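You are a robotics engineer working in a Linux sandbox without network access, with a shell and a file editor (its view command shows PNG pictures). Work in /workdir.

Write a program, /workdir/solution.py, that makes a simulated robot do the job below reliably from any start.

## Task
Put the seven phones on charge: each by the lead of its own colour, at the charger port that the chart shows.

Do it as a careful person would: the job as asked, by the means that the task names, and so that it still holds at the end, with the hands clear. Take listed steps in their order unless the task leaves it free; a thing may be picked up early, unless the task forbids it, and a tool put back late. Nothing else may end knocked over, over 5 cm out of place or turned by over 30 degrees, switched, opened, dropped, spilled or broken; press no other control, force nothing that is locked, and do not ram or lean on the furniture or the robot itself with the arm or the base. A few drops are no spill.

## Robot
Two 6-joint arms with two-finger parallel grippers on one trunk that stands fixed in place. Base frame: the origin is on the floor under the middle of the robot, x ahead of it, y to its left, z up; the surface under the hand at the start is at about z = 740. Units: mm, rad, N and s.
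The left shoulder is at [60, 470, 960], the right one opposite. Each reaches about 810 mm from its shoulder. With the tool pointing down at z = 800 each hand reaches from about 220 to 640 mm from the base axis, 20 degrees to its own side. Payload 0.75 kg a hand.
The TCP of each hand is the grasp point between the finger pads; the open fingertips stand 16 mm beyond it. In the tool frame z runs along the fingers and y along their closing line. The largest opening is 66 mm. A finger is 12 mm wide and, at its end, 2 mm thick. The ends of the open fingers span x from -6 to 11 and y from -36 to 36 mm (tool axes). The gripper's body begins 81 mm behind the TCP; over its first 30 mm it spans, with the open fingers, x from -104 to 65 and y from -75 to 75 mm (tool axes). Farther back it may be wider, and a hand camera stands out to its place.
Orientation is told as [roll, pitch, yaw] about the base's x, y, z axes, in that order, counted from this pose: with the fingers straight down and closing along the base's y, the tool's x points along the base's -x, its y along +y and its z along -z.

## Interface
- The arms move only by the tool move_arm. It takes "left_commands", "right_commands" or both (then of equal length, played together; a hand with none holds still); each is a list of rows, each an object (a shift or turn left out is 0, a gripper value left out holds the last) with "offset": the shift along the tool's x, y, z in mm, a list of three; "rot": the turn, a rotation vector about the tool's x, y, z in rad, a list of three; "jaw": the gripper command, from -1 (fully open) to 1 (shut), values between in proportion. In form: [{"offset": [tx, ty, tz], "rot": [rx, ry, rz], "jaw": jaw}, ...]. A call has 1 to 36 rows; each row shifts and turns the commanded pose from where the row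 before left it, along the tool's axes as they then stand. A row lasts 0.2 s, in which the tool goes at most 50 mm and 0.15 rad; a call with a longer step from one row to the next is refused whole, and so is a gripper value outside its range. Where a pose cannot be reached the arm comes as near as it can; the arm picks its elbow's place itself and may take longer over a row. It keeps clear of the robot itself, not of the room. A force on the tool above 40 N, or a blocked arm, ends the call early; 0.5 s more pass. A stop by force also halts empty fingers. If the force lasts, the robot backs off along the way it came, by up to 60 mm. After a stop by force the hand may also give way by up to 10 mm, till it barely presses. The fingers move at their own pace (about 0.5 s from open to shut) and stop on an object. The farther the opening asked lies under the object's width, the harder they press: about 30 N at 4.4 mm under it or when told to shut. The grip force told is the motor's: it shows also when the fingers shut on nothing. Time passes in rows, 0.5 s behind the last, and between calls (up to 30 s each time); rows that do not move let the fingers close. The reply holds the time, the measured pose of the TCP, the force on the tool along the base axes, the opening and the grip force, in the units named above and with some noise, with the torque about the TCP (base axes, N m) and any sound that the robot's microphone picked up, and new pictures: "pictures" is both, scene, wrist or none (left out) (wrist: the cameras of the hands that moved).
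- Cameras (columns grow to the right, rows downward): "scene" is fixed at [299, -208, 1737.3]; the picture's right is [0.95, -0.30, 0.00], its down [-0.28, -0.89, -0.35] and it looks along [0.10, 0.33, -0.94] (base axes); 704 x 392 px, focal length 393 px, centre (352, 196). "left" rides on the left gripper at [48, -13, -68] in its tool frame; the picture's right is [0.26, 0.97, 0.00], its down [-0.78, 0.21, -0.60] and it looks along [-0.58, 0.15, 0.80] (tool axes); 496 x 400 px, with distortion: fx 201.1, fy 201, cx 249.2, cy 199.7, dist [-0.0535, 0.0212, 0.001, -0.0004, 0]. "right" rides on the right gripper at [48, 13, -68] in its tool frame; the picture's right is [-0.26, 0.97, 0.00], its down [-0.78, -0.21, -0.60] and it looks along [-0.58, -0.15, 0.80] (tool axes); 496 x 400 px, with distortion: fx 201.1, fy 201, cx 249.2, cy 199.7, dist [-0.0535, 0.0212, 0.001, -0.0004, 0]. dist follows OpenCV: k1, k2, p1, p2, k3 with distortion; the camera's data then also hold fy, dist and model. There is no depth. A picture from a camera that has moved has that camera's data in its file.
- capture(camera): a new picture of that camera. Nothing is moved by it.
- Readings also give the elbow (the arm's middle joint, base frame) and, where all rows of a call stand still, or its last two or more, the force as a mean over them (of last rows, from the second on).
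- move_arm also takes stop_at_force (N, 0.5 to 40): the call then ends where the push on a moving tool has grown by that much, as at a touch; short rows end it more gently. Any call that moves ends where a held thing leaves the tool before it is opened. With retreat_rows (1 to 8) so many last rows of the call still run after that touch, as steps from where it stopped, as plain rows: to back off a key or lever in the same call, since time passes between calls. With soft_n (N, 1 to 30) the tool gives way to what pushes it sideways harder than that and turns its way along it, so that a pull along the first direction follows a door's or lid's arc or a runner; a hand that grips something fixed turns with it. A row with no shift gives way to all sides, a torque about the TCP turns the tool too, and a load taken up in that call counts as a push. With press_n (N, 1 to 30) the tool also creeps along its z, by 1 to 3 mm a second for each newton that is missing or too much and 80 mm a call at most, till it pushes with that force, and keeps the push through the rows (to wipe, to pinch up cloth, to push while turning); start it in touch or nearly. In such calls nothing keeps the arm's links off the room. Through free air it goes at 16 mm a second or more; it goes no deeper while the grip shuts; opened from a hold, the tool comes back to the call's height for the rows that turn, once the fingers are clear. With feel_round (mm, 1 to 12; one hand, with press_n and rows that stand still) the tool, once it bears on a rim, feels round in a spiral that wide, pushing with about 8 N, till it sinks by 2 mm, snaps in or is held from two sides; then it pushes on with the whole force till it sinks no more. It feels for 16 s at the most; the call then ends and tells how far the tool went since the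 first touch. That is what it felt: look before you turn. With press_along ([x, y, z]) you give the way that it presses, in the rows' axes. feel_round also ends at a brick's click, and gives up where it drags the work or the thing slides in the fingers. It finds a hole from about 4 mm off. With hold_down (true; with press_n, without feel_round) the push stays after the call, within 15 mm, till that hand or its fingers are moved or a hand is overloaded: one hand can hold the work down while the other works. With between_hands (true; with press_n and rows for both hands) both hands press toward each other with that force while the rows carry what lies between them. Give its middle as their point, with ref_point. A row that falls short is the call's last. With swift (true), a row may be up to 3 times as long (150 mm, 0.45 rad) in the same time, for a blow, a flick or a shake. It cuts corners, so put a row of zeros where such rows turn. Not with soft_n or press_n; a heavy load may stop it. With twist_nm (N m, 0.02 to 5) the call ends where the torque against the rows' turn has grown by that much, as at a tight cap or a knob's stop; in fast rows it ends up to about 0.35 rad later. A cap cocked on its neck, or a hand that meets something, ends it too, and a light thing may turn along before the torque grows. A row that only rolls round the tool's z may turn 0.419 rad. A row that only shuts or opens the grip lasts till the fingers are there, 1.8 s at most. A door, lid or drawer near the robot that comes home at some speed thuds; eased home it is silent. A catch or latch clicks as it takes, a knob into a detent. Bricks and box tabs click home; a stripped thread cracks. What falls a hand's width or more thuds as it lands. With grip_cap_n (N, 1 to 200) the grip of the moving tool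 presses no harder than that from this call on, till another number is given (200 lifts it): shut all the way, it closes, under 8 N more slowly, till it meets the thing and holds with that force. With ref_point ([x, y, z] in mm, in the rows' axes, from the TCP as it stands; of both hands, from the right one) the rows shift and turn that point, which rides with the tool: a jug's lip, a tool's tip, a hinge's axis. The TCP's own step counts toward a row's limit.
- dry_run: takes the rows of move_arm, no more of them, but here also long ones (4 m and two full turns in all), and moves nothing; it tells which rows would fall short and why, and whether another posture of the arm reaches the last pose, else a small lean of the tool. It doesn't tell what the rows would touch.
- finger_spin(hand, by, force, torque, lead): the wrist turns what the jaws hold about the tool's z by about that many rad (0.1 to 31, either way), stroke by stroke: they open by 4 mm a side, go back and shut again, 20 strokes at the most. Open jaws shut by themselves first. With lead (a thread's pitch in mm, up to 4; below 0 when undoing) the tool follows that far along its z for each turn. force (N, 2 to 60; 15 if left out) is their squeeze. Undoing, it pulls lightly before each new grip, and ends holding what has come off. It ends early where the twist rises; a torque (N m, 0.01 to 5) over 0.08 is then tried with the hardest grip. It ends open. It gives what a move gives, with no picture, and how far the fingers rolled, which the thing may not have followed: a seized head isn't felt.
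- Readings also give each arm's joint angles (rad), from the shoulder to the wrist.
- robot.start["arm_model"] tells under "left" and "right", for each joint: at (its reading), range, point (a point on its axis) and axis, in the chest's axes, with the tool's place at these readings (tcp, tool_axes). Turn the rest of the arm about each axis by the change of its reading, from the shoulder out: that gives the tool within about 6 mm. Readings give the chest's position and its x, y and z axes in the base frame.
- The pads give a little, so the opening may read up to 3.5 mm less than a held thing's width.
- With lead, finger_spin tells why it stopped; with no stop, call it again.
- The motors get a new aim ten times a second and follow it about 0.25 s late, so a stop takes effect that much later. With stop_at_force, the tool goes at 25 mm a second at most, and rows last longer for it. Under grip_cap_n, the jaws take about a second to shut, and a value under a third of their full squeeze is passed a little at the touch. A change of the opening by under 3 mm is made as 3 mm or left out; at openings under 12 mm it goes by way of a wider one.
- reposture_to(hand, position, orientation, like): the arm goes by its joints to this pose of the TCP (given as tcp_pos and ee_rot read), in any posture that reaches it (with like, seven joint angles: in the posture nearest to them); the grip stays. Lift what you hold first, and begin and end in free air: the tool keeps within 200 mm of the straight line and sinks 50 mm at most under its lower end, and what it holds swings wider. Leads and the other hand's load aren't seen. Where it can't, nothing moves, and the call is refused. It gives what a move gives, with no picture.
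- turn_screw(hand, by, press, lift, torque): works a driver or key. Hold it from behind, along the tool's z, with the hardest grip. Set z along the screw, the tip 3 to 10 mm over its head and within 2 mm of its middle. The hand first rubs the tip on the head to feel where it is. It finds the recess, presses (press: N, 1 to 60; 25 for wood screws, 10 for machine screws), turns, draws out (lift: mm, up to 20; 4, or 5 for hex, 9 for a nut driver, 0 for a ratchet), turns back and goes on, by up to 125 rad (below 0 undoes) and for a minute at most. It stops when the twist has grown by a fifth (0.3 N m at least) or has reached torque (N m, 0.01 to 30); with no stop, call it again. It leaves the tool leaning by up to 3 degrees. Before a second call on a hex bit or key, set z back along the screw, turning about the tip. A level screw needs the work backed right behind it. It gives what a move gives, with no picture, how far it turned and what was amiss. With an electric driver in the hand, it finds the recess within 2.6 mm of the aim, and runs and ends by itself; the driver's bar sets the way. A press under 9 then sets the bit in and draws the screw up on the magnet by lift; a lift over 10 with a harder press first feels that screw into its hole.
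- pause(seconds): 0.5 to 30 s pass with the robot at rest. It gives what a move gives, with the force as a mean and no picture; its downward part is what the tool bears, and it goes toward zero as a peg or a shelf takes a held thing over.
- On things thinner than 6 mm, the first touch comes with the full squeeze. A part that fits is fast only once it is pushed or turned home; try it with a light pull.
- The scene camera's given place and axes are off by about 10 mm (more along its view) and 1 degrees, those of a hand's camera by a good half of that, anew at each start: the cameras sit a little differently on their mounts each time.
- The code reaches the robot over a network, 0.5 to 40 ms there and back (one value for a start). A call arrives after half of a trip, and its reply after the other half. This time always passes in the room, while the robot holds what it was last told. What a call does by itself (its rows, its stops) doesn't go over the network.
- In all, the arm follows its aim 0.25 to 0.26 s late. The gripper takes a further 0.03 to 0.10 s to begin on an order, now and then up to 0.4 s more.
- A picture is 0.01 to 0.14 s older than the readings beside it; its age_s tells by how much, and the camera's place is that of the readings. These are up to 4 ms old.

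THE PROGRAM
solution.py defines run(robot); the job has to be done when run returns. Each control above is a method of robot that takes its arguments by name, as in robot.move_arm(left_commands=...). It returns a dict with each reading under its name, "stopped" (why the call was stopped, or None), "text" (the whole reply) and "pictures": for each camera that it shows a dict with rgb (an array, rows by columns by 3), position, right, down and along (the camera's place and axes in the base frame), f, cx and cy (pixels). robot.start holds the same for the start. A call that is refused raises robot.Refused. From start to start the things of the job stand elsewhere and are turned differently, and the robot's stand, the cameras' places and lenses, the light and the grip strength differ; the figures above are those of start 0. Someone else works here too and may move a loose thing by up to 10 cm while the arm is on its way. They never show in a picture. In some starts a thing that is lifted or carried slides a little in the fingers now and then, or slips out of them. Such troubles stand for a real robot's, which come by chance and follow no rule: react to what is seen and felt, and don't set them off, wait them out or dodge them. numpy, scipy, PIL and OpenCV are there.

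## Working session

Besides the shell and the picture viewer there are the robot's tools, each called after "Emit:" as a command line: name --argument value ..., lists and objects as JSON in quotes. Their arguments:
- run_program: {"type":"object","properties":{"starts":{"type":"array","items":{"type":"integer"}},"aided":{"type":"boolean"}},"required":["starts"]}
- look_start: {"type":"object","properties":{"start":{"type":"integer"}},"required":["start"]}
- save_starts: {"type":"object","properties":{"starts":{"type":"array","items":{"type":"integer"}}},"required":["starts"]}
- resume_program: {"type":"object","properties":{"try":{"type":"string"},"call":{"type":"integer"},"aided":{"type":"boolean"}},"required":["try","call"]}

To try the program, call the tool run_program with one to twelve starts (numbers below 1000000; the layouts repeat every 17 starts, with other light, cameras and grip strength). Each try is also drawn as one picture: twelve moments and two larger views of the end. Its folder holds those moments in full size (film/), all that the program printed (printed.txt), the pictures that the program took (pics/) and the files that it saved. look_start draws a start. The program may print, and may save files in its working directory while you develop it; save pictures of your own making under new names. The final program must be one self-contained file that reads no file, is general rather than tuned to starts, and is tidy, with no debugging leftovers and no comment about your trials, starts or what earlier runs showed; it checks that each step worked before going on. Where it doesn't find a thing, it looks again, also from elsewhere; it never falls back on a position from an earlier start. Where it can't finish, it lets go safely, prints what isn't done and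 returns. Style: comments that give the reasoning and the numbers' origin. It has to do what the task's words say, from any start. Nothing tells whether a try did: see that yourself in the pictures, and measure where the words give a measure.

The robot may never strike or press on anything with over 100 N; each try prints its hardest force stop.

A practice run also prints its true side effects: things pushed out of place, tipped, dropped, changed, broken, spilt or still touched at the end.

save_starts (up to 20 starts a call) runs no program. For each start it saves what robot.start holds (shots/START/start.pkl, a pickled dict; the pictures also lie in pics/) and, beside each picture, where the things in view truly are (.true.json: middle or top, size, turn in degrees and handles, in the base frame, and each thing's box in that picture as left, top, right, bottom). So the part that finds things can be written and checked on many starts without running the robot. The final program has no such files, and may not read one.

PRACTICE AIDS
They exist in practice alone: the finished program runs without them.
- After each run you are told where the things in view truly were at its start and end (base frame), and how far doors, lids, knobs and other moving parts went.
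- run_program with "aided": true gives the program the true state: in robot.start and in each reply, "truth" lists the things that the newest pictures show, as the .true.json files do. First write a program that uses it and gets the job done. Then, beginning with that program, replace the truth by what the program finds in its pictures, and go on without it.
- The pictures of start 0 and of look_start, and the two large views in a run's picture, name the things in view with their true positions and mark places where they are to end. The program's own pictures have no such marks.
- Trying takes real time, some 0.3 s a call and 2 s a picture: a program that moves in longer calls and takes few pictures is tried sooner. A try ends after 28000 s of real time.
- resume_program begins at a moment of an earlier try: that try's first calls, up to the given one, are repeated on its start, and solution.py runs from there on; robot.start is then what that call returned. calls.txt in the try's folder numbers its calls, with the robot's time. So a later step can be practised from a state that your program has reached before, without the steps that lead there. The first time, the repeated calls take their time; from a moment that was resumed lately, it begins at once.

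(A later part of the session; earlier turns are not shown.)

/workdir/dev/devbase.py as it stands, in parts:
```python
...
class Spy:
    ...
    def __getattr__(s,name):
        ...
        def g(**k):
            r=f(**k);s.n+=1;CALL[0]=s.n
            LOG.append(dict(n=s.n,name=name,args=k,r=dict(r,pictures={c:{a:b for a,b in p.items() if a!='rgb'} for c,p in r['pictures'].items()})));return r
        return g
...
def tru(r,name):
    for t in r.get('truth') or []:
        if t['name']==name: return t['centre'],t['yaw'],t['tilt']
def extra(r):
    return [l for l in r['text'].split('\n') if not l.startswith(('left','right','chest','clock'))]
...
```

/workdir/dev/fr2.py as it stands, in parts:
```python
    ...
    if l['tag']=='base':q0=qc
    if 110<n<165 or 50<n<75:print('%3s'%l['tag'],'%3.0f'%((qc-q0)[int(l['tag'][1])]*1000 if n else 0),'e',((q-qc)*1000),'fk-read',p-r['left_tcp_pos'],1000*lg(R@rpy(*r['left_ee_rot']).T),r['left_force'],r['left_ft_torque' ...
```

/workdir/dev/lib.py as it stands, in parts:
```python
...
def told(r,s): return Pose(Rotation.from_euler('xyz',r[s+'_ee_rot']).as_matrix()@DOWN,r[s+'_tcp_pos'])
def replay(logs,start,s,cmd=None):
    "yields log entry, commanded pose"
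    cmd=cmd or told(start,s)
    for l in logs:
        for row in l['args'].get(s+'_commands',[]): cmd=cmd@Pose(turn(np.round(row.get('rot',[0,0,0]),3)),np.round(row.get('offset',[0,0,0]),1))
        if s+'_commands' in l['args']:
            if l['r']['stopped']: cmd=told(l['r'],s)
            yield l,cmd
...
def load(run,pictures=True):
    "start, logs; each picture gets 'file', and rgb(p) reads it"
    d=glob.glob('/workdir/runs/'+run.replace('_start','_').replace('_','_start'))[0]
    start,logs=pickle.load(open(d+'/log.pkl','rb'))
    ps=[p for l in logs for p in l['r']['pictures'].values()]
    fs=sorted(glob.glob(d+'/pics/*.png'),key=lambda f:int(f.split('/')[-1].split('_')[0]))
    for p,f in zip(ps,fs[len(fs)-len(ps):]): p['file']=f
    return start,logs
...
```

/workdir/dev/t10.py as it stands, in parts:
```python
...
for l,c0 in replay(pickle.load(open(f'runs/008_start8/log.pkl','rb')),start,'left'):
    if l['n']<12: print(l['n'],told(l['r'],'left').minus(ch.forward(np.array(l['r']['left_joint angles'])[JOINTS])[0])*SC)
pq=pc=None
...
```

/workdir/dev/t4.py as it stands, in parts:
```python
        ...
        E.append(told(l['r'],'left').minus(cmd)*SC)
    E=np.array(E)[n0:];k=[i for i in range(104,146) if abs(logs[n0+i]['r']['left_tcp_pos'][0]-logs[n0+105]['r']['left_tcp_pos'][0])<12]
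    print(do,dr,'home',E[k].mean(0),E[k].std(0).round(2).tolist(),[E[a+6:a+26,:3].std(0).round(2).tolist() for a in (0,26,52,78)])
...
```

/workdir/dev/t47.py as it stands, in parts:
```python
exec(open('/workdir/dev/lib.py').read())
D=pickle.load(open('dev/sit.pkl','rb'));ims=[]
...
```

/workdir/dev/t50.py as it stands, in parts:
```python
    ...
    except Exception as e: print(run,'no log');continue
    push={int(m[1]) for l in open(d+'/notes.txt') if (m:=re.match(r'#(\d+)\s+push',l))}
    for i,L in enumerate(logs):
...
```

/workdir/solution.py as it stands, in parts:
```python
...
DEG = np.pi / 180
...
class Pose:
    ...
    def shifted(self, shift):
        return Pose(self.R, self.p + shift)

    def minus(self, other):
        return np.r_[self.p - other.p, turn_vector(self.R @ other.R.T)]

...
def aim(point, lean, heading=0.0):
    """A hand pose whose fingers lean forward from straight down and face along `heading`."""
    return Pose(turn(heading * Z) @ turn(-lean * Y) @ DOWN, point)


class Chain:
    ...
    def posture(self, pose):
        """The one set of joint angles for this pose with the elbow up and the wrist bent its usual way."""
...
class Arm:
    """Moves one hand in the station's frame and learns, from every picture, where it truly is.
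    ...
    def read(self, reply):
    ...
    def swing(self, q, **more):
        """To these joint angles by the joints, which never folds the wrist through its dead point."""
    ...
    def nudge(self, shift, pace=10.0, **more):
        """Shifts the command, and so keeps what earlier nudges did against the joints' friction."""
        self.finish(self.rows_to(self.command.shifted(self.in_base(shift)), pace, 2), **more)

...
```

View /workdir/v/a.png

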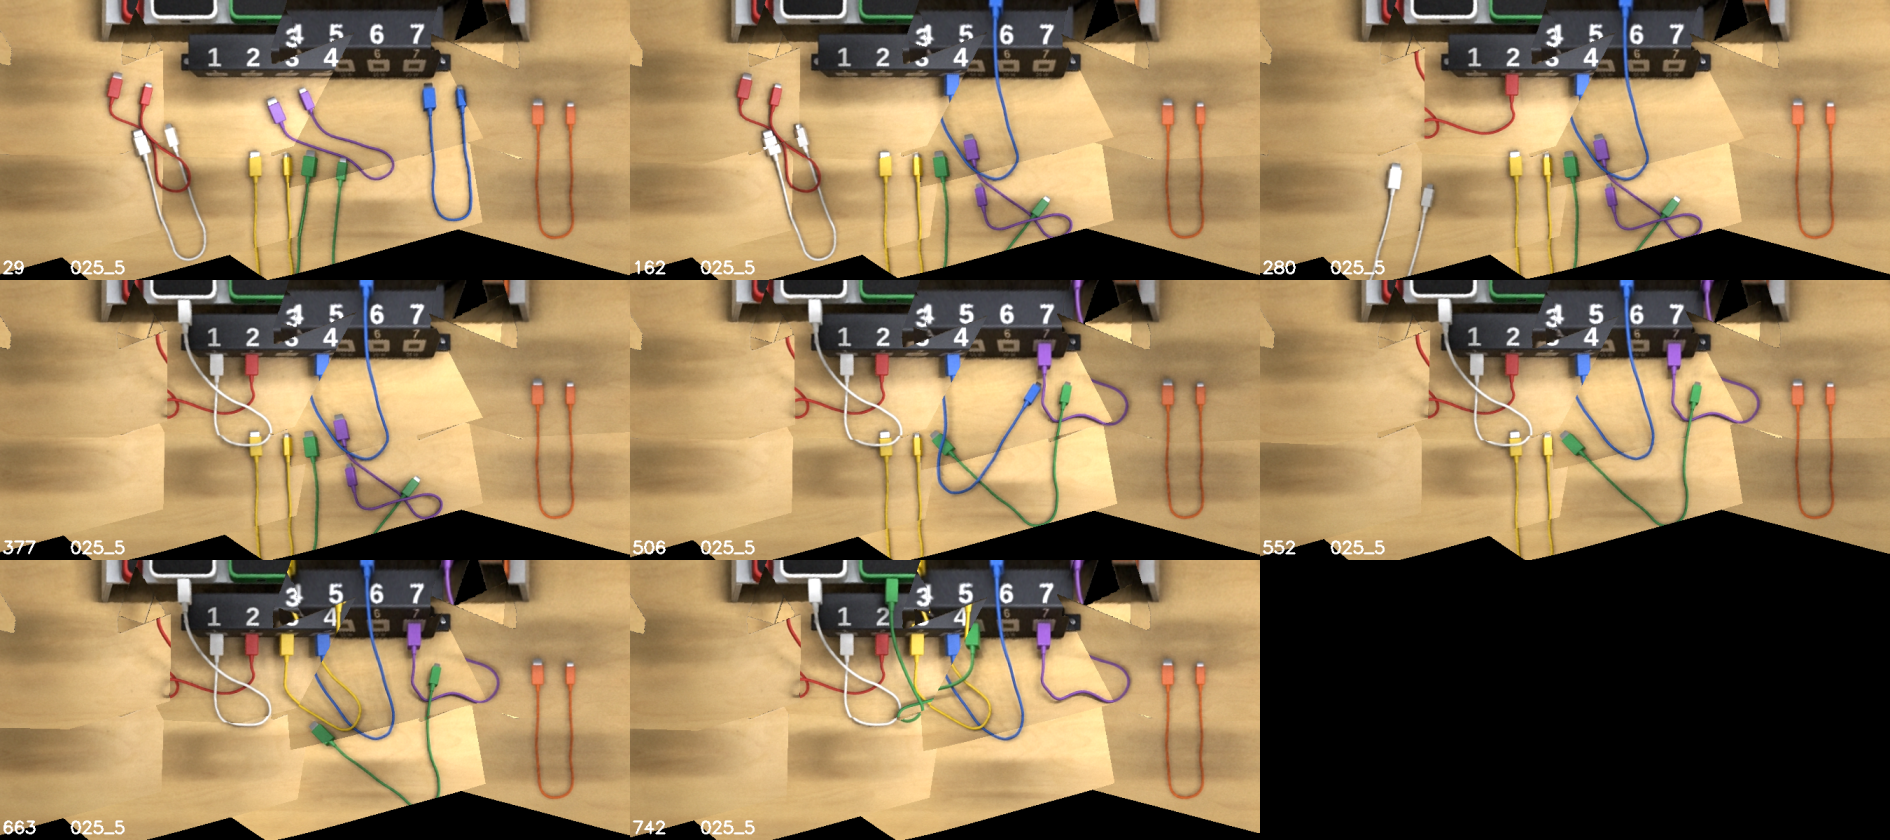

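```bash
cd /workdir && cat dev/t47.py; cat > /tmp/a.py <<'E'
exec(open('/workdir/dev/lib.py').read())
for d in sorted(glob.glob('runs/025_start*')):
    run=d.split('/')[1].replace('start','');start,logs=load(run);o=[]
    for s in ('left','right'):
        e=np.array([[l['n'],*cmd.minus(told(l['r'],s))] for l,cmd in replay(logs,start,s) if l['args'].get('pictures')])
        n=np.linalg.norm(e[:,1:4],axis=1);a=np.linalg.norm(e[:,4:],axis=1)
        o.append('%s med %.1f p95 %.1f max %.1f (#%d) rot max %.3f last10 mean %s'%(s,np.median(n),np.percentile(n,95),n.max(),e[n.argmax(),0],a.max(),e[-10:,1:4].mean(0).round(1)))
    print(run,' | '.join(o))
E
python /tmp/a.py
cat > dev/e20.py <<'E'
def run(robot):
    arm=Arm(robot,'left')
    def st(t): print(t,arm.command.p,arm.told.p,arm.reply['left_joint angles'],arm.reply['clock'],arm.opening)
    arm.swing(arm.chain.posture(aim([420,150,860],20*DEG)),opening=30);st('swing')
    arm.command=arm.command.shifted(np.array([25.,0,0]))
    for k in range(3):
        r=arm.reply;t=arm.told
        arm.read(robot.reposture_to(hand='left',position=r['left_tcp_pos'],orientation=r['left_ee_rot'],like=r['left_joint angles']));arm.command=t
        print(extra(arm.reply));st('anchor')
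        arm.swing(arm.chain.posture(aim([420,150-100*k,860],20*DEG,k*.5)));st('swing')
        arm.nudge(-30*Z);st('nudge')
    r=robot.dry_run(left_commands=[{'offset':[0,0,1]}]);print(r['text'] if isinstance(r,dict) else r)
E
cat src/[a-y]_*.py dev/devbase.py dev/e20.py > solution.py
```

```text
exec(open('/workdir/dev/lib.py').read())
D=pickle.load(open('dev/sit.pkl','rb'));ims=[]
for d in D:
    rgb(d['data']);p=Picture(d['data']);p.fingers=np.unpackbits(d['fingers'])[:p.value.size].reshape(p.value.shape);p.balanced=(p.rgb*WOOD/d['wood']).astype(np.float32);del d['data']['rgb']
    cam=Pose(*d['cam']);end=End(d['c'],WIDE if d['k']=='wide' else NARROW);mouth=d['mouth']
    prior=spread(2,1,0.7,2*DEG,3*DEG,4*DEG)
    G=[Pose(turn(np.array([0,-droop,yaw])*DEG),mouth-gap*X) for gap,droop,yaw in ((.5,0,0),(5,0,0),(5,20,0),(2,0,14),(2,0,-14))]
    F=[fit_plug(p,cam,*end,g,prior) for g in G]
    k=int(np.argmax([f.share-.04*(i>0) for i,f in enumerate(F)]));f=F[k];v=f.pose.minus(Pose(p=mouth))*SC
    slant=np.arccos(unit(cam.p-mouth)[2])/DEG
    if k or v[0]<-1.8 or f.share<.7 or abs(v[3:]).max()>6:
        print(d['run'],d['n'],d['c'],d['k'],'sl%d'%slant,k,np.array([f.share for f in F]),v.round(1),d['truth'],shows(p,cam,*end,f.pose))
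        im=show(p,cam,[(end.plug,f.pose)],3,70);cv2.putText(im,'%s %d'%(d['run'][4:],d['n']),(3,14),0,.5,(255,255,255),1);ims.append(im)
grid(ims,9)
025_0 left med 4.3 p95 12.5 max 16.5 (#389) rot max 0.034 last10 mean [0.2 0.3 4.9] | right med 4.8 p95 10.0 max 13.1 (#621) rot max 0.026 last10 mean [ 0.5 -1.2  1.8]
025_1 left med 3.5 p95 15.1 max 19.9 (#236) rot max 0.044 last10 mean [ 0.2 -0.5  4.3] | right med 4.4 p95 8.4 max 16.4 (#659) rot max 0.033 last10 mean [ 1.1 -1.1  2.2]
025_10 left med 6.0 p95 10.9 max 18.1 (#32) rot max 0.041 last10 mean [3.3 0.5 0.1] | right med 4.6 p95 9.1 max 10.2 (#295) rot max 0.025 last10 mean [ 0.3 -2.7 -1.5]
025_11 left med 4.7 p95 10.3 max 15.0 (#52) rot max 0.036 last10 mean [ 0.3 -0.8  3.9] | right med 4.1 p95 8.6 max 10.2 (#727) rot max 0.021 last10 mean [-0.  -0.2 -0.2]
025_12 left med 4.8 p95 13.4 max 17.4 (#727) rot max 0.034 last10 mean [-0.9 -1.5  7.8] | right med 5.5 p95 9.2 max 10.9 (#699) rot max 0.026 last10 mean [1.3 0.4 0.8]
025_13 left med 5.5 p95 11.8 max 15.9 (#847) rot max 0.034 last10 mean [ 0.5 -1.2 -2.3] | right med 5.3 p95 14.7 max 17.3 (#1450) rot max 0.031 last10 mean [ 1.5 -1.  -0.1]
025_15 left med 4.4 p95 12.1 max 18.4 (#129) rot max 0.038 last10 mean [ 1.  -0.8  6.2] | right med 5.2 p95 9.2 max 10.9 (#264) rot max 0.029 last10 mean [ 1.5 -1.8 -1.8]
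025_16 left med 4.5 p95 10.8 max 14.7 (#699) rot max 0.032 last10 mean [0.1 0.6 3.2] | right med 4.8 p95 10.8 max 14.9 (#347) rot max 0.032 last10 mean [ 2.7 -1.1  2.1]
025_4 left med 5.9 p95 11.2 max 17.4 (#154) rot max 0.109 last10 mean [1.8 1.4 4.8] | right med 4.8 p95 8.5 max 13.9 (#426) rot max 0.030 last10 mean [ 3.4 -0.4 -1.3]
025_5 left med 4.4 p95 13.5 max 17.3 (#374) rot max 0.038 last10 mean [2.  0.3 7.6] | right med 4.8 p95 10.1 max 12.8 (#414) rot max 0.028 last10 mean [1.5 0.8 1.7]
025_7 left med 5.5 p95 16.6 max 22.5 (#546) rot max 0.034 last10 mean [ 6.2 -4.8  9.1] | right med 4.0 p95 9.3 max 11.1 (#705) rot max 0.026 last10 mean [ 1.1 -1.3  1.2]
025_9 left med 3.8 p95 15.5 max 19.4 (#781) rot max 0.043 last10 mean [ 0.9 -1.6  5.8] | right med 5.0 p95 9.3 max 10.2 (#202) rot max 0.022 last10 mean [ 1.4 -1.6 -0.9]
```

Emit:
run_program --starts '[0]' --aided true

```text
start 0: the program crashed; ended at 11 s after 8 calls; force stops 0; side effects: none; picture: runs/026_start0/film.png
truly, at the start (base frame, mm): red lead middle [380.0, 347.0, 742.0]; wide red plug middle [493.0, 346.0, 744.0], turned -115.0 degrees; narrow red plug middle [472.0, 306.0, 744.0], turned -115.0 degrees; white lead middle [295.0, 398.0, 742.0]; wide white plug middle [402.0, 428.0, 744.0], turned -87.0 degrees; narrow white plug middle [402.0, 382.0, 744.0], turned -87.0 degrees; green lead middle [381.0, 35.0, 742.0]; wide green plug middle [484.0, 74.0, 744.0], turned -81.0 degrees; narrow green plug middle [489.0, 28.0, 744.0], turned -81.0 degrees; yellow lead middle [301.0, 229.0, 742.0]; wide yellow plug middle [411.0, 217.0, 744.0], turned -108.0 degrees; narrow yellow plug middle [394.0, 174.0, 744.0], turned -108.0 degrees; blue lead middle [283.0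, -80.0, 742.0]; wide blue plug middle [388.0, -115.0, 744.0], turned -120.0 degrees; narrow blue plug middle [363.0, -153.0, 744.0], turned -120.0 degrees; purple lead middle [369.0, -70.0, 742.0]
truly, at the end (base frame, mm): red lead middle [380.0, 347.0, 742.0]; wide red plug middle [493.0, 346.0, 744.0], turned -115.0 degrees; narrow red plug middle [472.0, 306.0, 744.0], turned -115.0 degrees; white lead middle [295.0, 398.0, 742.0]; wide white plug middle [402.0, 428.0, 744.0], turned -87.0 degrees; narrow white plug middle [402.0, 382.0, 744.0], turned -87.0 degrees; green lead middle [381.0, 35.0, 742.0]; wide green plug middle [484.0, 74.0, 744.0], turned -81.0 degrees; narrow green plug middle [489.0, 28.0, 744.0], turned -81.0 degrees; yellow lead middle [301.0, 229.0, 742.0]; wide yellow plug middle [411.0, 217.0, 744.0], turned -108.0 degrees; narrow yellow plug middle [394.0, 174.0, 744.0], turned -108.0 degrees; blue lead middle [283.0, -80.0, 742.0]; wide blue plug middle [388.0, -115.0, 744.0], turned -120.0 degrees; narrow blue plug middle [363.0, -153.0, 744.0], turned -120.0 degrees; purple lead middle [369.0, -70.0, 742.0]
swing [419.97 150.02 860.  ] [423.5 150.1 865.5] [0.826, 0.424, 0.0, 1.695, -0.354, 0.806, 1.049] 2.2 30.0
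[]
anchor [423.5 150.1 865.5] [422.4 151.2 860.9] [0.826, 0.433, 0.0, 1.696, -0.354, 0.806, 1.049] 2.9 30.0
swing [420.   150.04 859.95] [421.2 152.1 855.8] [0.826, 0.44, 0.0, 1.7, -0.354, 0.803, 1.051] 4.0 30.0
nudge [419.97 150.06 829.93] [419.  153.6 825.2] [0.826, 0.492, 0.0, 1.733, -0.382, 0.726, 1.084] 5.6 30.0
[]
anchor [419.  153.6 825.2] [417.8 154.9 821.8] [0.826, 0.497, 0.0, 1.735, -0.38, 0.728, 1.087] 6.3 30.0
swing [420.    50.   860.05] [418.3  56.9 850.1] [0.981, 0.792, 0.0, 1.084, -0.363, 1.279, 1.58] 8.5 30.0
nudge [419.96  49.99 830.03] [420.5  52.9 823.8] [0.981, 0.84, 0.0, 1.086, -0.367, 1.225, 1.604] 10.0 30.0
[]
anchor [420.5  52.9 823.8] [419.   54.6 818. ] [0.981, 0.848, 0.0, 1.089, -0.365, 1.223, 1.604] 10.8 30.0
Traceback (most recent call last):
  File "solution.py", line 2003, in run
    arm.swing(arm.chain.posture(aim([420,150-100*k,860],20*DEG,k*.5)));st('swing')
    ~~~~~~~~~^^^^^^^^^^^^^^^^^^^^^^^^^^^^^^^^^^^^^^^^^^^^^^^^^^^^^^^^^
  File "solution.py", line 949, in swing
    goal = self.chain.forward(q)[0].p
           ~~~~~~~~~~~~~~~~~~^^^
  File "solution.py", line 745, in forward
    for point, axis, R in zip(self.points, self.axes, turn(self.axes * (q - self.at)[:, None])):
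                                                                        ~~^~~~~~~~~
TypeError: unsupported operand type(s) for -: 'NoneType' and 'float'
```

```bash
cd /workdir && cat > dev/t51.py <<'E'
# history of a plug's true pose: prints only changes
exec(open('/workdir/dev/lib.py').read())
for a in sys.argv[1:]:
    run,kind,col,n0=a.split(':');start,logs=load(run);last=None;print(a)
    for l in logs[int(n0):]:
        t=tru(l['r'],'%s %s plug'%(kind,col))
        if t and (last is None or abs(np.r_[t[0],t[1],t[2]]-last).max()>1.5): last=np.r_[t[0],t[1],t[2]];print('  ',l['n'],t)
E
python dev/t51.py 025_7:narrow:red:85 025_11:narrow:green:245 025_13:narrow:red:243 025_13:narrow:green:555 025_15:narrow:red:95 025_4:narrow:blue:970 024_4:narrow:green:100| cut -c1-80 | head -90; python - <<'E'
exec(open('/workdir/dev/lib.py').read())
start,logs=load('025_7')
for l in logs[700:]:
    if l['r'].get('truth'): print(l['n'],[t for t in l['r']['truth'] if 'narrow' in t['name']][:1]);break
E
```

```text
025_7:narrow:red:85
   86 ([391.0, 276.0, 745.0], -3.0, 82)
   87 ([387.0, 284.0, 811.0], -3.0, 84)
   88 ([501.0, 339.0, 815.0], -89.0, 88)
   89 ([504.0, 339.0, 799.0], -89.0, 89)
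   90 ([519.0, 339.0, 797.0], -90.0, 89)
   91 ([528.0, 342.0, 796.0], -90.0, 88)
   92 ([532.0, 341.0, 797.0], -90.0, 89)
   93 ([536.0, 341.0, 798.0], -90.0, 89)
   95 ([538.0, 341.0, 798.0], -90.0, 89)
   96 ([540.0, 341.0, 797.0], -90.0, 89)
   97 ([542.0, 342.0, 797.0], -90.0, 89)
   102 ([544.0, 342.0, 796.0], -90.0, 88)
   105 ([546.0, 342.0, 796.0], -90.0, 88)
   106 ([548.0, 342.0, 796.0], -90.0, 88)
   109 ([549.0, 341.0, 796.0], -87.0, 89)
   569 ([549.0, 341.0, 796.0], -85.0, 90)
   602 ([549.0, 340.0, 795.0], -83.0, 91)
025_11:narrow:green:245
   246 ([458.0, 31.0, 744.0], -106.0, 90)
   247 ([457.0, 29.0, 744.0], -107.0, 90)
   248 ([453.0, 37.0, 799.0], -106.0, 88)
   249 ([503.0, 220.0, 815.0], -90.0, 88)
   250 ([507.0, 220.0, 800.0], -90.0, 88)
   251 ([522.0, 220.0, 797.0], -90.0, 88)
   252 ([530.0, 223.0, 796.0], -90.0, 88)
   253 ([533.0, 223.0, 796.0], -90.0, 88)
   254 ([537.0, 224.0, 796.0], -90.0, 88)
   255 ([539.0, 224.0, 794.0], -90.0, 88)
   257 ([542.0, 223.0, 795.0], -90.0, 88)
   258 ([543.0, 223.0, 795.0], -90.0, 90)
   263 ([546.0, 224.0, 795.0], -91.0, 90)
   265 ([549.0, 224.0, 795.0], -90.0, 90)
   342 ([549.0, 224.0, 795.0], -88.0, 91)
   404 ([549.0, 223.0, 795.0], -86.0, 92)
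   418 ([549.0, 223.0, 795.0], -84.0, 93)
   476 ([549.0, 222.0, 795.0], -82.0, 93)
025_13:narrow:red:243
   244 ([499.0, 341.0, 820.0], -89.0, 89)
   245 ([504.0, 340.0, 797.0], -89.0, 89)
   246 ([522.0, 340.0, 795.0], -90.0, 88)
   247 ([530.0, 341.0, 796.0], -90.0, 88)
   248 ([534.0, 340.0, 797.0], -90.0, 88)
   249 ([537.0, 342.0, 797.0], -90.0, 88)
   250 ([540.0, 342.0, 795.0], -90.0, 88)
   252 ([542.0, 342.0, 796.0], -90.0, 89)
   254 ([544.0, 342.0, 796.0], -90.0, 89)
   259 ([546.0, 342.0, 796.0], -89.0, 89)
   262 ([549.0, 342.0, 796.0], -89.0, 89)
   296 ([549.0, 342.0, 795.0], -90.0, 91)
   299 ([549.0, 342.0, 795.0], -91.0, 93)
   301 ([549.0, 343.0, 794.0], -95.0, 96)
   302 ([549.0, 344.0, 794.0], -99.0, 96)
   304 ([549.0, 344.0, 794.0], -99.0, 94)
   333 ([549.0, 344.0, 794.0], -99.0, 96)
   352 ([549.0, 344.0, 794.0], -100.0, 94)
   557 ([549.0, 344.0, 795.0], -100.0, 92)
025_13:narrow:green:555
   556 ([543.0, 175.0, 803.0], -89.0, 95)
   557 ([510.0, 175.0, 796.0], -89.0, 94)
   558 ([524.0, 174.0, 801.0], -89.0, 88)
   559 ([528.0, 173.0, 799.0], -89.0, 88)
   560 ([532.0, 173.0, 798.0], -89.0, 88)
   561 ([536.0, 173.0, 798.0], -89.0, 88)
   563 ([540.0, 175.0, 797.0], -89.0, 88)
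   565 ([542.0, 174.0, 796.0], -89.0, 88)
   570 ([544.0, 173.0, 796.0], -89.0, 88)
   574 ([546.0, 174.0, 796.0], -89.0, 88)
   578 ([548.0, 174.0, 797.0], -92.0, 84)
   579 ([549.0, 174.0, 796.0], -88.0, 88)
   580 ([548.0, 178.0, 794.0], -106.0, 96)
   581 ([548.0, 178.0, 794.0], -108.0, 95)
   650 ([548.0, 177.0, 794.0], -105.0, 94)
   678 ([548.0, 177.0, 794.0], -103.0, 94)
   736 ([547.0, 173.0, 795.0], -88.0, 92)
   754 ([547.0, 173.0, 795.0], -86.0, 93)
   820 ([547.0, 172.0, 795.0], -84.0, 93)
   1027 ([547.0, 173.0, 794.0], -85.0, 95)
   1029 ([547.0, 173.0, 794.0], -87.0, 95)
   1034 ([547.0, 174.0, 794.0], -89.0, 96)
   1047 ([547.0, 174.0, 794.0], -91.0, 97)
   1149 ([547.0, 172.0, 794.0], -82.0, 97)
   1180 ([547.0, 168.0, 794.0], -68.0, 95)
   1261 ([547.0, 168.0, 794.0], -68.0, 97)
   1277 ([547.0, 169.0, 794.0], -70.0, 97)
   1313 ([546.0, 170.0, 793.0], -73.0, 97)
   1314 ([547.0, 169.0, 793.0], -71.0, 97)
   1315 ([546.0, 170.0, 793.0], -73.0, 98)
   1316 ([546.0, 170.0, 793.0], -75.0, 98)
   1348 ([547.0, 169.0, 793.0], -71.0, 98)
701 [{'name': 'narrow red plug', 'centre': [549.0, 340.0, 795.0], 'size': [13.0, 8.0, 32.0], 'yaw': -83.0, 'tilt': 91, 'foot_top_z': [791.0, 800.0]}]
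```

```bash
cd /workdir && cat > dev/t52.py <<'E'
# each snap: last push, truth at the snap, after release and at the end
exec(open('/workdir/dev/lib.py').read())
import re
for name in sys.argv[1:]:
  for d in sorted(glob.glob('runs/'+name.replace('_','_start')+('' if '_' in name else '*'))):
    run=d.split('/')[1].replace('start','');start,logs=load(run);cur=None;prev=None
    for l in open(d+'/notes.txt'):
        if m:=re.match(r'#\d+ ===== (\w+) (wide|narrow)',l): cur=m[2]+' '+m[1]+' plug'
        if m:=re.match(r'#(\d+)\s+push (\S+) \[(.*?)\] \[(.*?)\] (\w+)',l):
            if m[5]=='True' and cur.startswith('narrow') and tru(logs[int(m[1])-1]['r'],cur):
                n=int(m[1]);T=[tru(L['r'],cur) for L in logs[n-2:]];T=[t for t in T if t];x=np.array([t[0][0] for t in T]);yaw=np.array([(t[1]+180)%180-90 for t in T])
                print(run,n,cur[7:-5].ljust(6),'F',m[2][:-3],'depth %s>%s'%(prev[3].split()[0],m[3].split()[0]),'x',x[:5].astype(int)-550,'yaw',yaw[:5].astype(int),'end',int(x[-1]-550),int(yaw[-1]))
            prev=m
E
python dev/t52.py 025 | awk '{print}' | cut -c1-130
```

```text
025_0 131 green  F 12 depth 4.18>6.8 x [-2  0  0  0  0] yaw [ 0  0  0  0 -1] end 0 2
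025_0 220 blue   F 14 depth 4.95>8.49 x [-4  0  0  0  0] yaw [ 0  1  0  0 -1] end 0 -1
025_0 263 yellow F 12 depth 2.93>6.62 x [-4  0  0  0  0] yaw [0 1 1 1 0] end 0 1
025_0 380 red    F 14 depth 5.71>7.41 x [-2  0  0  0  0] yaw [0 0 0 0 0] end 0 1
025_0 457 white  F 14 depth 2.9>5.2 x [-3 -1  0  0  0] yaw [0 0 0 0 0] end 0 0
025_1 283 green  F 16 depth 3.12>6.45 x [-4  0  0  0  0] yaw [0 0 1 1 1] end 0 0
025_1 361 blue   F 12 depth 3.76>6.62 x [-4 -1  0  0  0] yaw [ 0  0  1  0 -1] end 0 -3
025_1 405 yellow F 14 depth 3.27>5.51 x [-4 -1  0  0  0] yaw [1 1 1 1 1] end 0 2
025_1 532 red    F 18 depth 5.74>8.24 x [-3 -1  0  0  0] yaw [1 1 1 1 1] end 0 2
025_1 612 white  F 16 depth 4.04>6.96 x [-2  0  0  0  0] yaw [0 0 0 0 0] end 0 0
025_10 135 green  F 14 depth 2.84>5.66 x [-3  0  0  0  0] yaw [-1 -1 -1 -1 -1] end 0 2
025_10 210 purple F 12 depth 3.77>6.56 x [-3 -1  0  0  0] yaw [1 1 0 0 3] end 0 2
025_10 356 blue   F 10 depth 4.65>7.75 x [-3  0  0  0  0] yaw [-1 -1 -1 -1  3] end 0 -2
025_10 461 yellow F 12 depth 2.65>4.43 x [-3 -1  0  0  0] yaw [0 0 0 0 0] end 0 0
025_10 579 red    F 18 depth 3.4>6.5 x [-3  0  0  0  0] yaw [-1 -1 -1 -1 -1] end 0 0
025_10 655 white  F 12 depth 1.53>4.42 x [-3  0  0  0  0] yaw [-1 -1  0  0 -1] end 0 -1
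025_11 265 green  F 8 depth 2.91>4.63 x [-3 -1 -1 -1 -1] yaw [ 0  0  0  0 -1] end -1 9
025_11 341 blue   F 10 depth 4.56>6.38 x [-3 -1  0  0  0] yaw [ 0  0  0  0 -4] end 0 -5
025_11 383 yellow F 10 depth 1.63>4.9 x [-4 -1  0  0  0] yaw [0 0 0 0 0] end 0 0
025_11 518 red    F 18 depth 5.96>8.07 x [-2  0  0  0  0] yaw [-1  0  0  0  0] end 0 1
025_11 597 white  F 8 depth 2.85>5.92 x [-3  0  0  0  0] yaw [ 0 -1  0  0  0] end 0 0
025_12 92 white  F 12 depth 1.91>4.54 x [-4 -1  0  0  0] yaw [ 0  0 -1 -1 -1] end 0 -1
025_12 272 yellow F 14 depth 2.7>5.78 x [-3  0  0  0  0] yaw [0 0 0 0 0] end 0 -1
025_12 405 red    F 14 depth 5.22>7.37 x [-3 -1  0  0  0] yaw [1 0 0 3 3] end 0 3
025_12 496 green  F 12 depth 2.38>4.7 x [-4 -1  0  0  0] yaw [-1  0  0  0  0] end 0 2
025_12 591 blue   F 12 depth 4.57>7.75 x [-3  0  0  0  0] yaw [ 0  1  0  0 -1] end 0 -1
025_13 149 white  F 16 depth 3.84>6.26 x [-2  0  0  0  0] yaw [0 0 0 0 0] end 0 2
025_13 262 red    F 10 depth 2.45>4.92 x [-4 -1 -1 -1 -1] yaw [1 1 1 0 0] end -1 -10
025_13 431 white  F 16 depth 5.45>6.86 x [-1  0  0  0  0] yaw [1 1 1 1 1] end 0 2
025_13 962 blue   F 16 depth 2.94>6.08 x [-3  0  0  0  0] yaw [ 0  0  0  0 -2] end 0 2
025_13 1007 yellow F 14 depth 3.19>5.45 x [-2  0  0  0  0] yaw [0 0 0 0 0] end 0 1
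025_15 120 red    F 22 depth 6.24>7.83 x [-3 -1  0  0  0] yaw [0 0 0 0 0] end 0 4
025_15 200 white  F 14 depth 4.43>6.3 x [-2  0  0  0  0] yaw [0 0 0 0 0] end 0 0
025_15 406 green  F 10 depth 2.92>5.47 x [-3  0  0  0  0] yaw [-1 -1 -1  3  4] end 0 4
025_15 506 yellow F 10 depth 3.91>6.53 x [-2  0  0  0  0] yaw [0 0 0 0 0] end 0 -1
025_15 604 blue   F 12 depth 5.85>7.73 x [-1  0  0  0  0] yaw [ 0  0  0  0 -3] end 0 -3
025_16 116 red    F 20 depth 7.3>8.95 x [-1  0  0  0  0] yaw [0 0 0 0 0] end 0 1
025_16 241 white  F 8 depth 4.13>5.95 x [-2  0  0  0  0] yaw [0 0 0 0 0] end 0 -1
025_16 316 green  F 10 depth 4.12>6.34 x [-2  0  0  0  0] yaw [-1  0  0  0  0] end 0 0
025_16 616 blue   F 18 depth 1.06>7.07 x [-6  0  0  0  0] yaw [-1  0  0  0  1] end 0 1
025_16 661 yellow F 16 depth 3.17>5.27 x [-2  0  0  0  0] yaw [0 0 0 0 0] end 0 0
025_4 211 green  F 16 depth 6.89>9.18 x [-2  0  0  0  0] yaw [0 0 1 0 0] end 0 2
025_4 295 red    F 16 depth 5.73>8.68 x [-3  0  0  0  0] yaw [-1 -1 -1 -1 -1] end 0 1
025_4 394 white  F 12 depth 4.23>6.05 x [-2  0  0  0  0] yaw [-1 -1 -1 -1 -1] end 0 -1
025_4 989 blue   F 12 depth 2.29>5.04 x [-4 -1  0  0  0] yaw [ 0  1  1  1 -4] end 0 -5
025_4 1102 yellow F 14 depth 4.51>6.52 x [-2  0  0  0  0] yaw [-1 -1 -1 -1 -1] end 0 -1
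025_5 149 blue   F 10 depth 5.53>8.82 x [-3  0  0  0  0] yaw [ 1  1  1  1 -3] end 0 -2
025_5 268 red    F 14 depth 6.31>8.16 x [-2  0  0  0  0] yaw [1 1 1 1 1] end 0 -1
025_5 365 white  F 18 depth 2.79>6.08 x [-4  0  0  0  0] yaw [0 0 0 0 1] end 0 1
025_5 539 blue   F 8 depth 3.75>8.24 x [-4  0  0  0  0] yaw [ 0  1  1  1 -2] end 0 -2
025_5 602 yellow F 14 depth 4.45>6.42 x [-2  0  0  0  0] yaw [0 0 0 0 0] end 0 0
025_5 729 green  F 10 depth 4.77>8.18 x [-4  0  0  0  0] yaw [ 0  1  1  1 -1] end 0 4
025_7 107 red    F 12 depth 5.64>6.92 x [-2 -1 -1 -1 -1] yaw [0 0 0 3 3] end -1 7
025_7 277 green  F 12 depth 4.41>6.69 x [-2  0  0  0  0] yaw [-1 -1  0  0  0] end 0 0
025_7 461 blue   F 12 depth 5.3>7.47 x [-2  0  0  0  0] yaw [0 0 0 0 0] end 0 0
025_7 505 yellow F 10 depth 5.24>7.17 x [-2  0  0  0  0] yaw [0 0 0 0 0] end 0 0
025_7 623 white  F 14 depth 2.78>5.81 x [-4  0  0  0  0] yaw [0 0 0 0 0] end 0 0
025_9 438 green  F 16 depth 3.43>6.47 x [-3  0  0  0  0] yaw [0 0 0 0 0] end 0 -1
025_9 551 blue   F 12 depth 4.25>7.76 x [-3  0  0  0  0] yaw [ 0  0  0  0 -1] end 0 0
025_9 595 yellow F 16 depth 2.83>6.17 x [-3  0  0  0  0] yaw [0 0 0 0 0] end 0 0
025_9 772 red    F 14 depth 5.82>7.98 x [-3 -1 -1 -1 -1] yaw [0 0 0 0 0] end -1 2
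025_9 855 white  F 20 depth 4.08>5.92 x [-1  0  0  0  0] yaw [0 0 0 0 0] end 0 0
```

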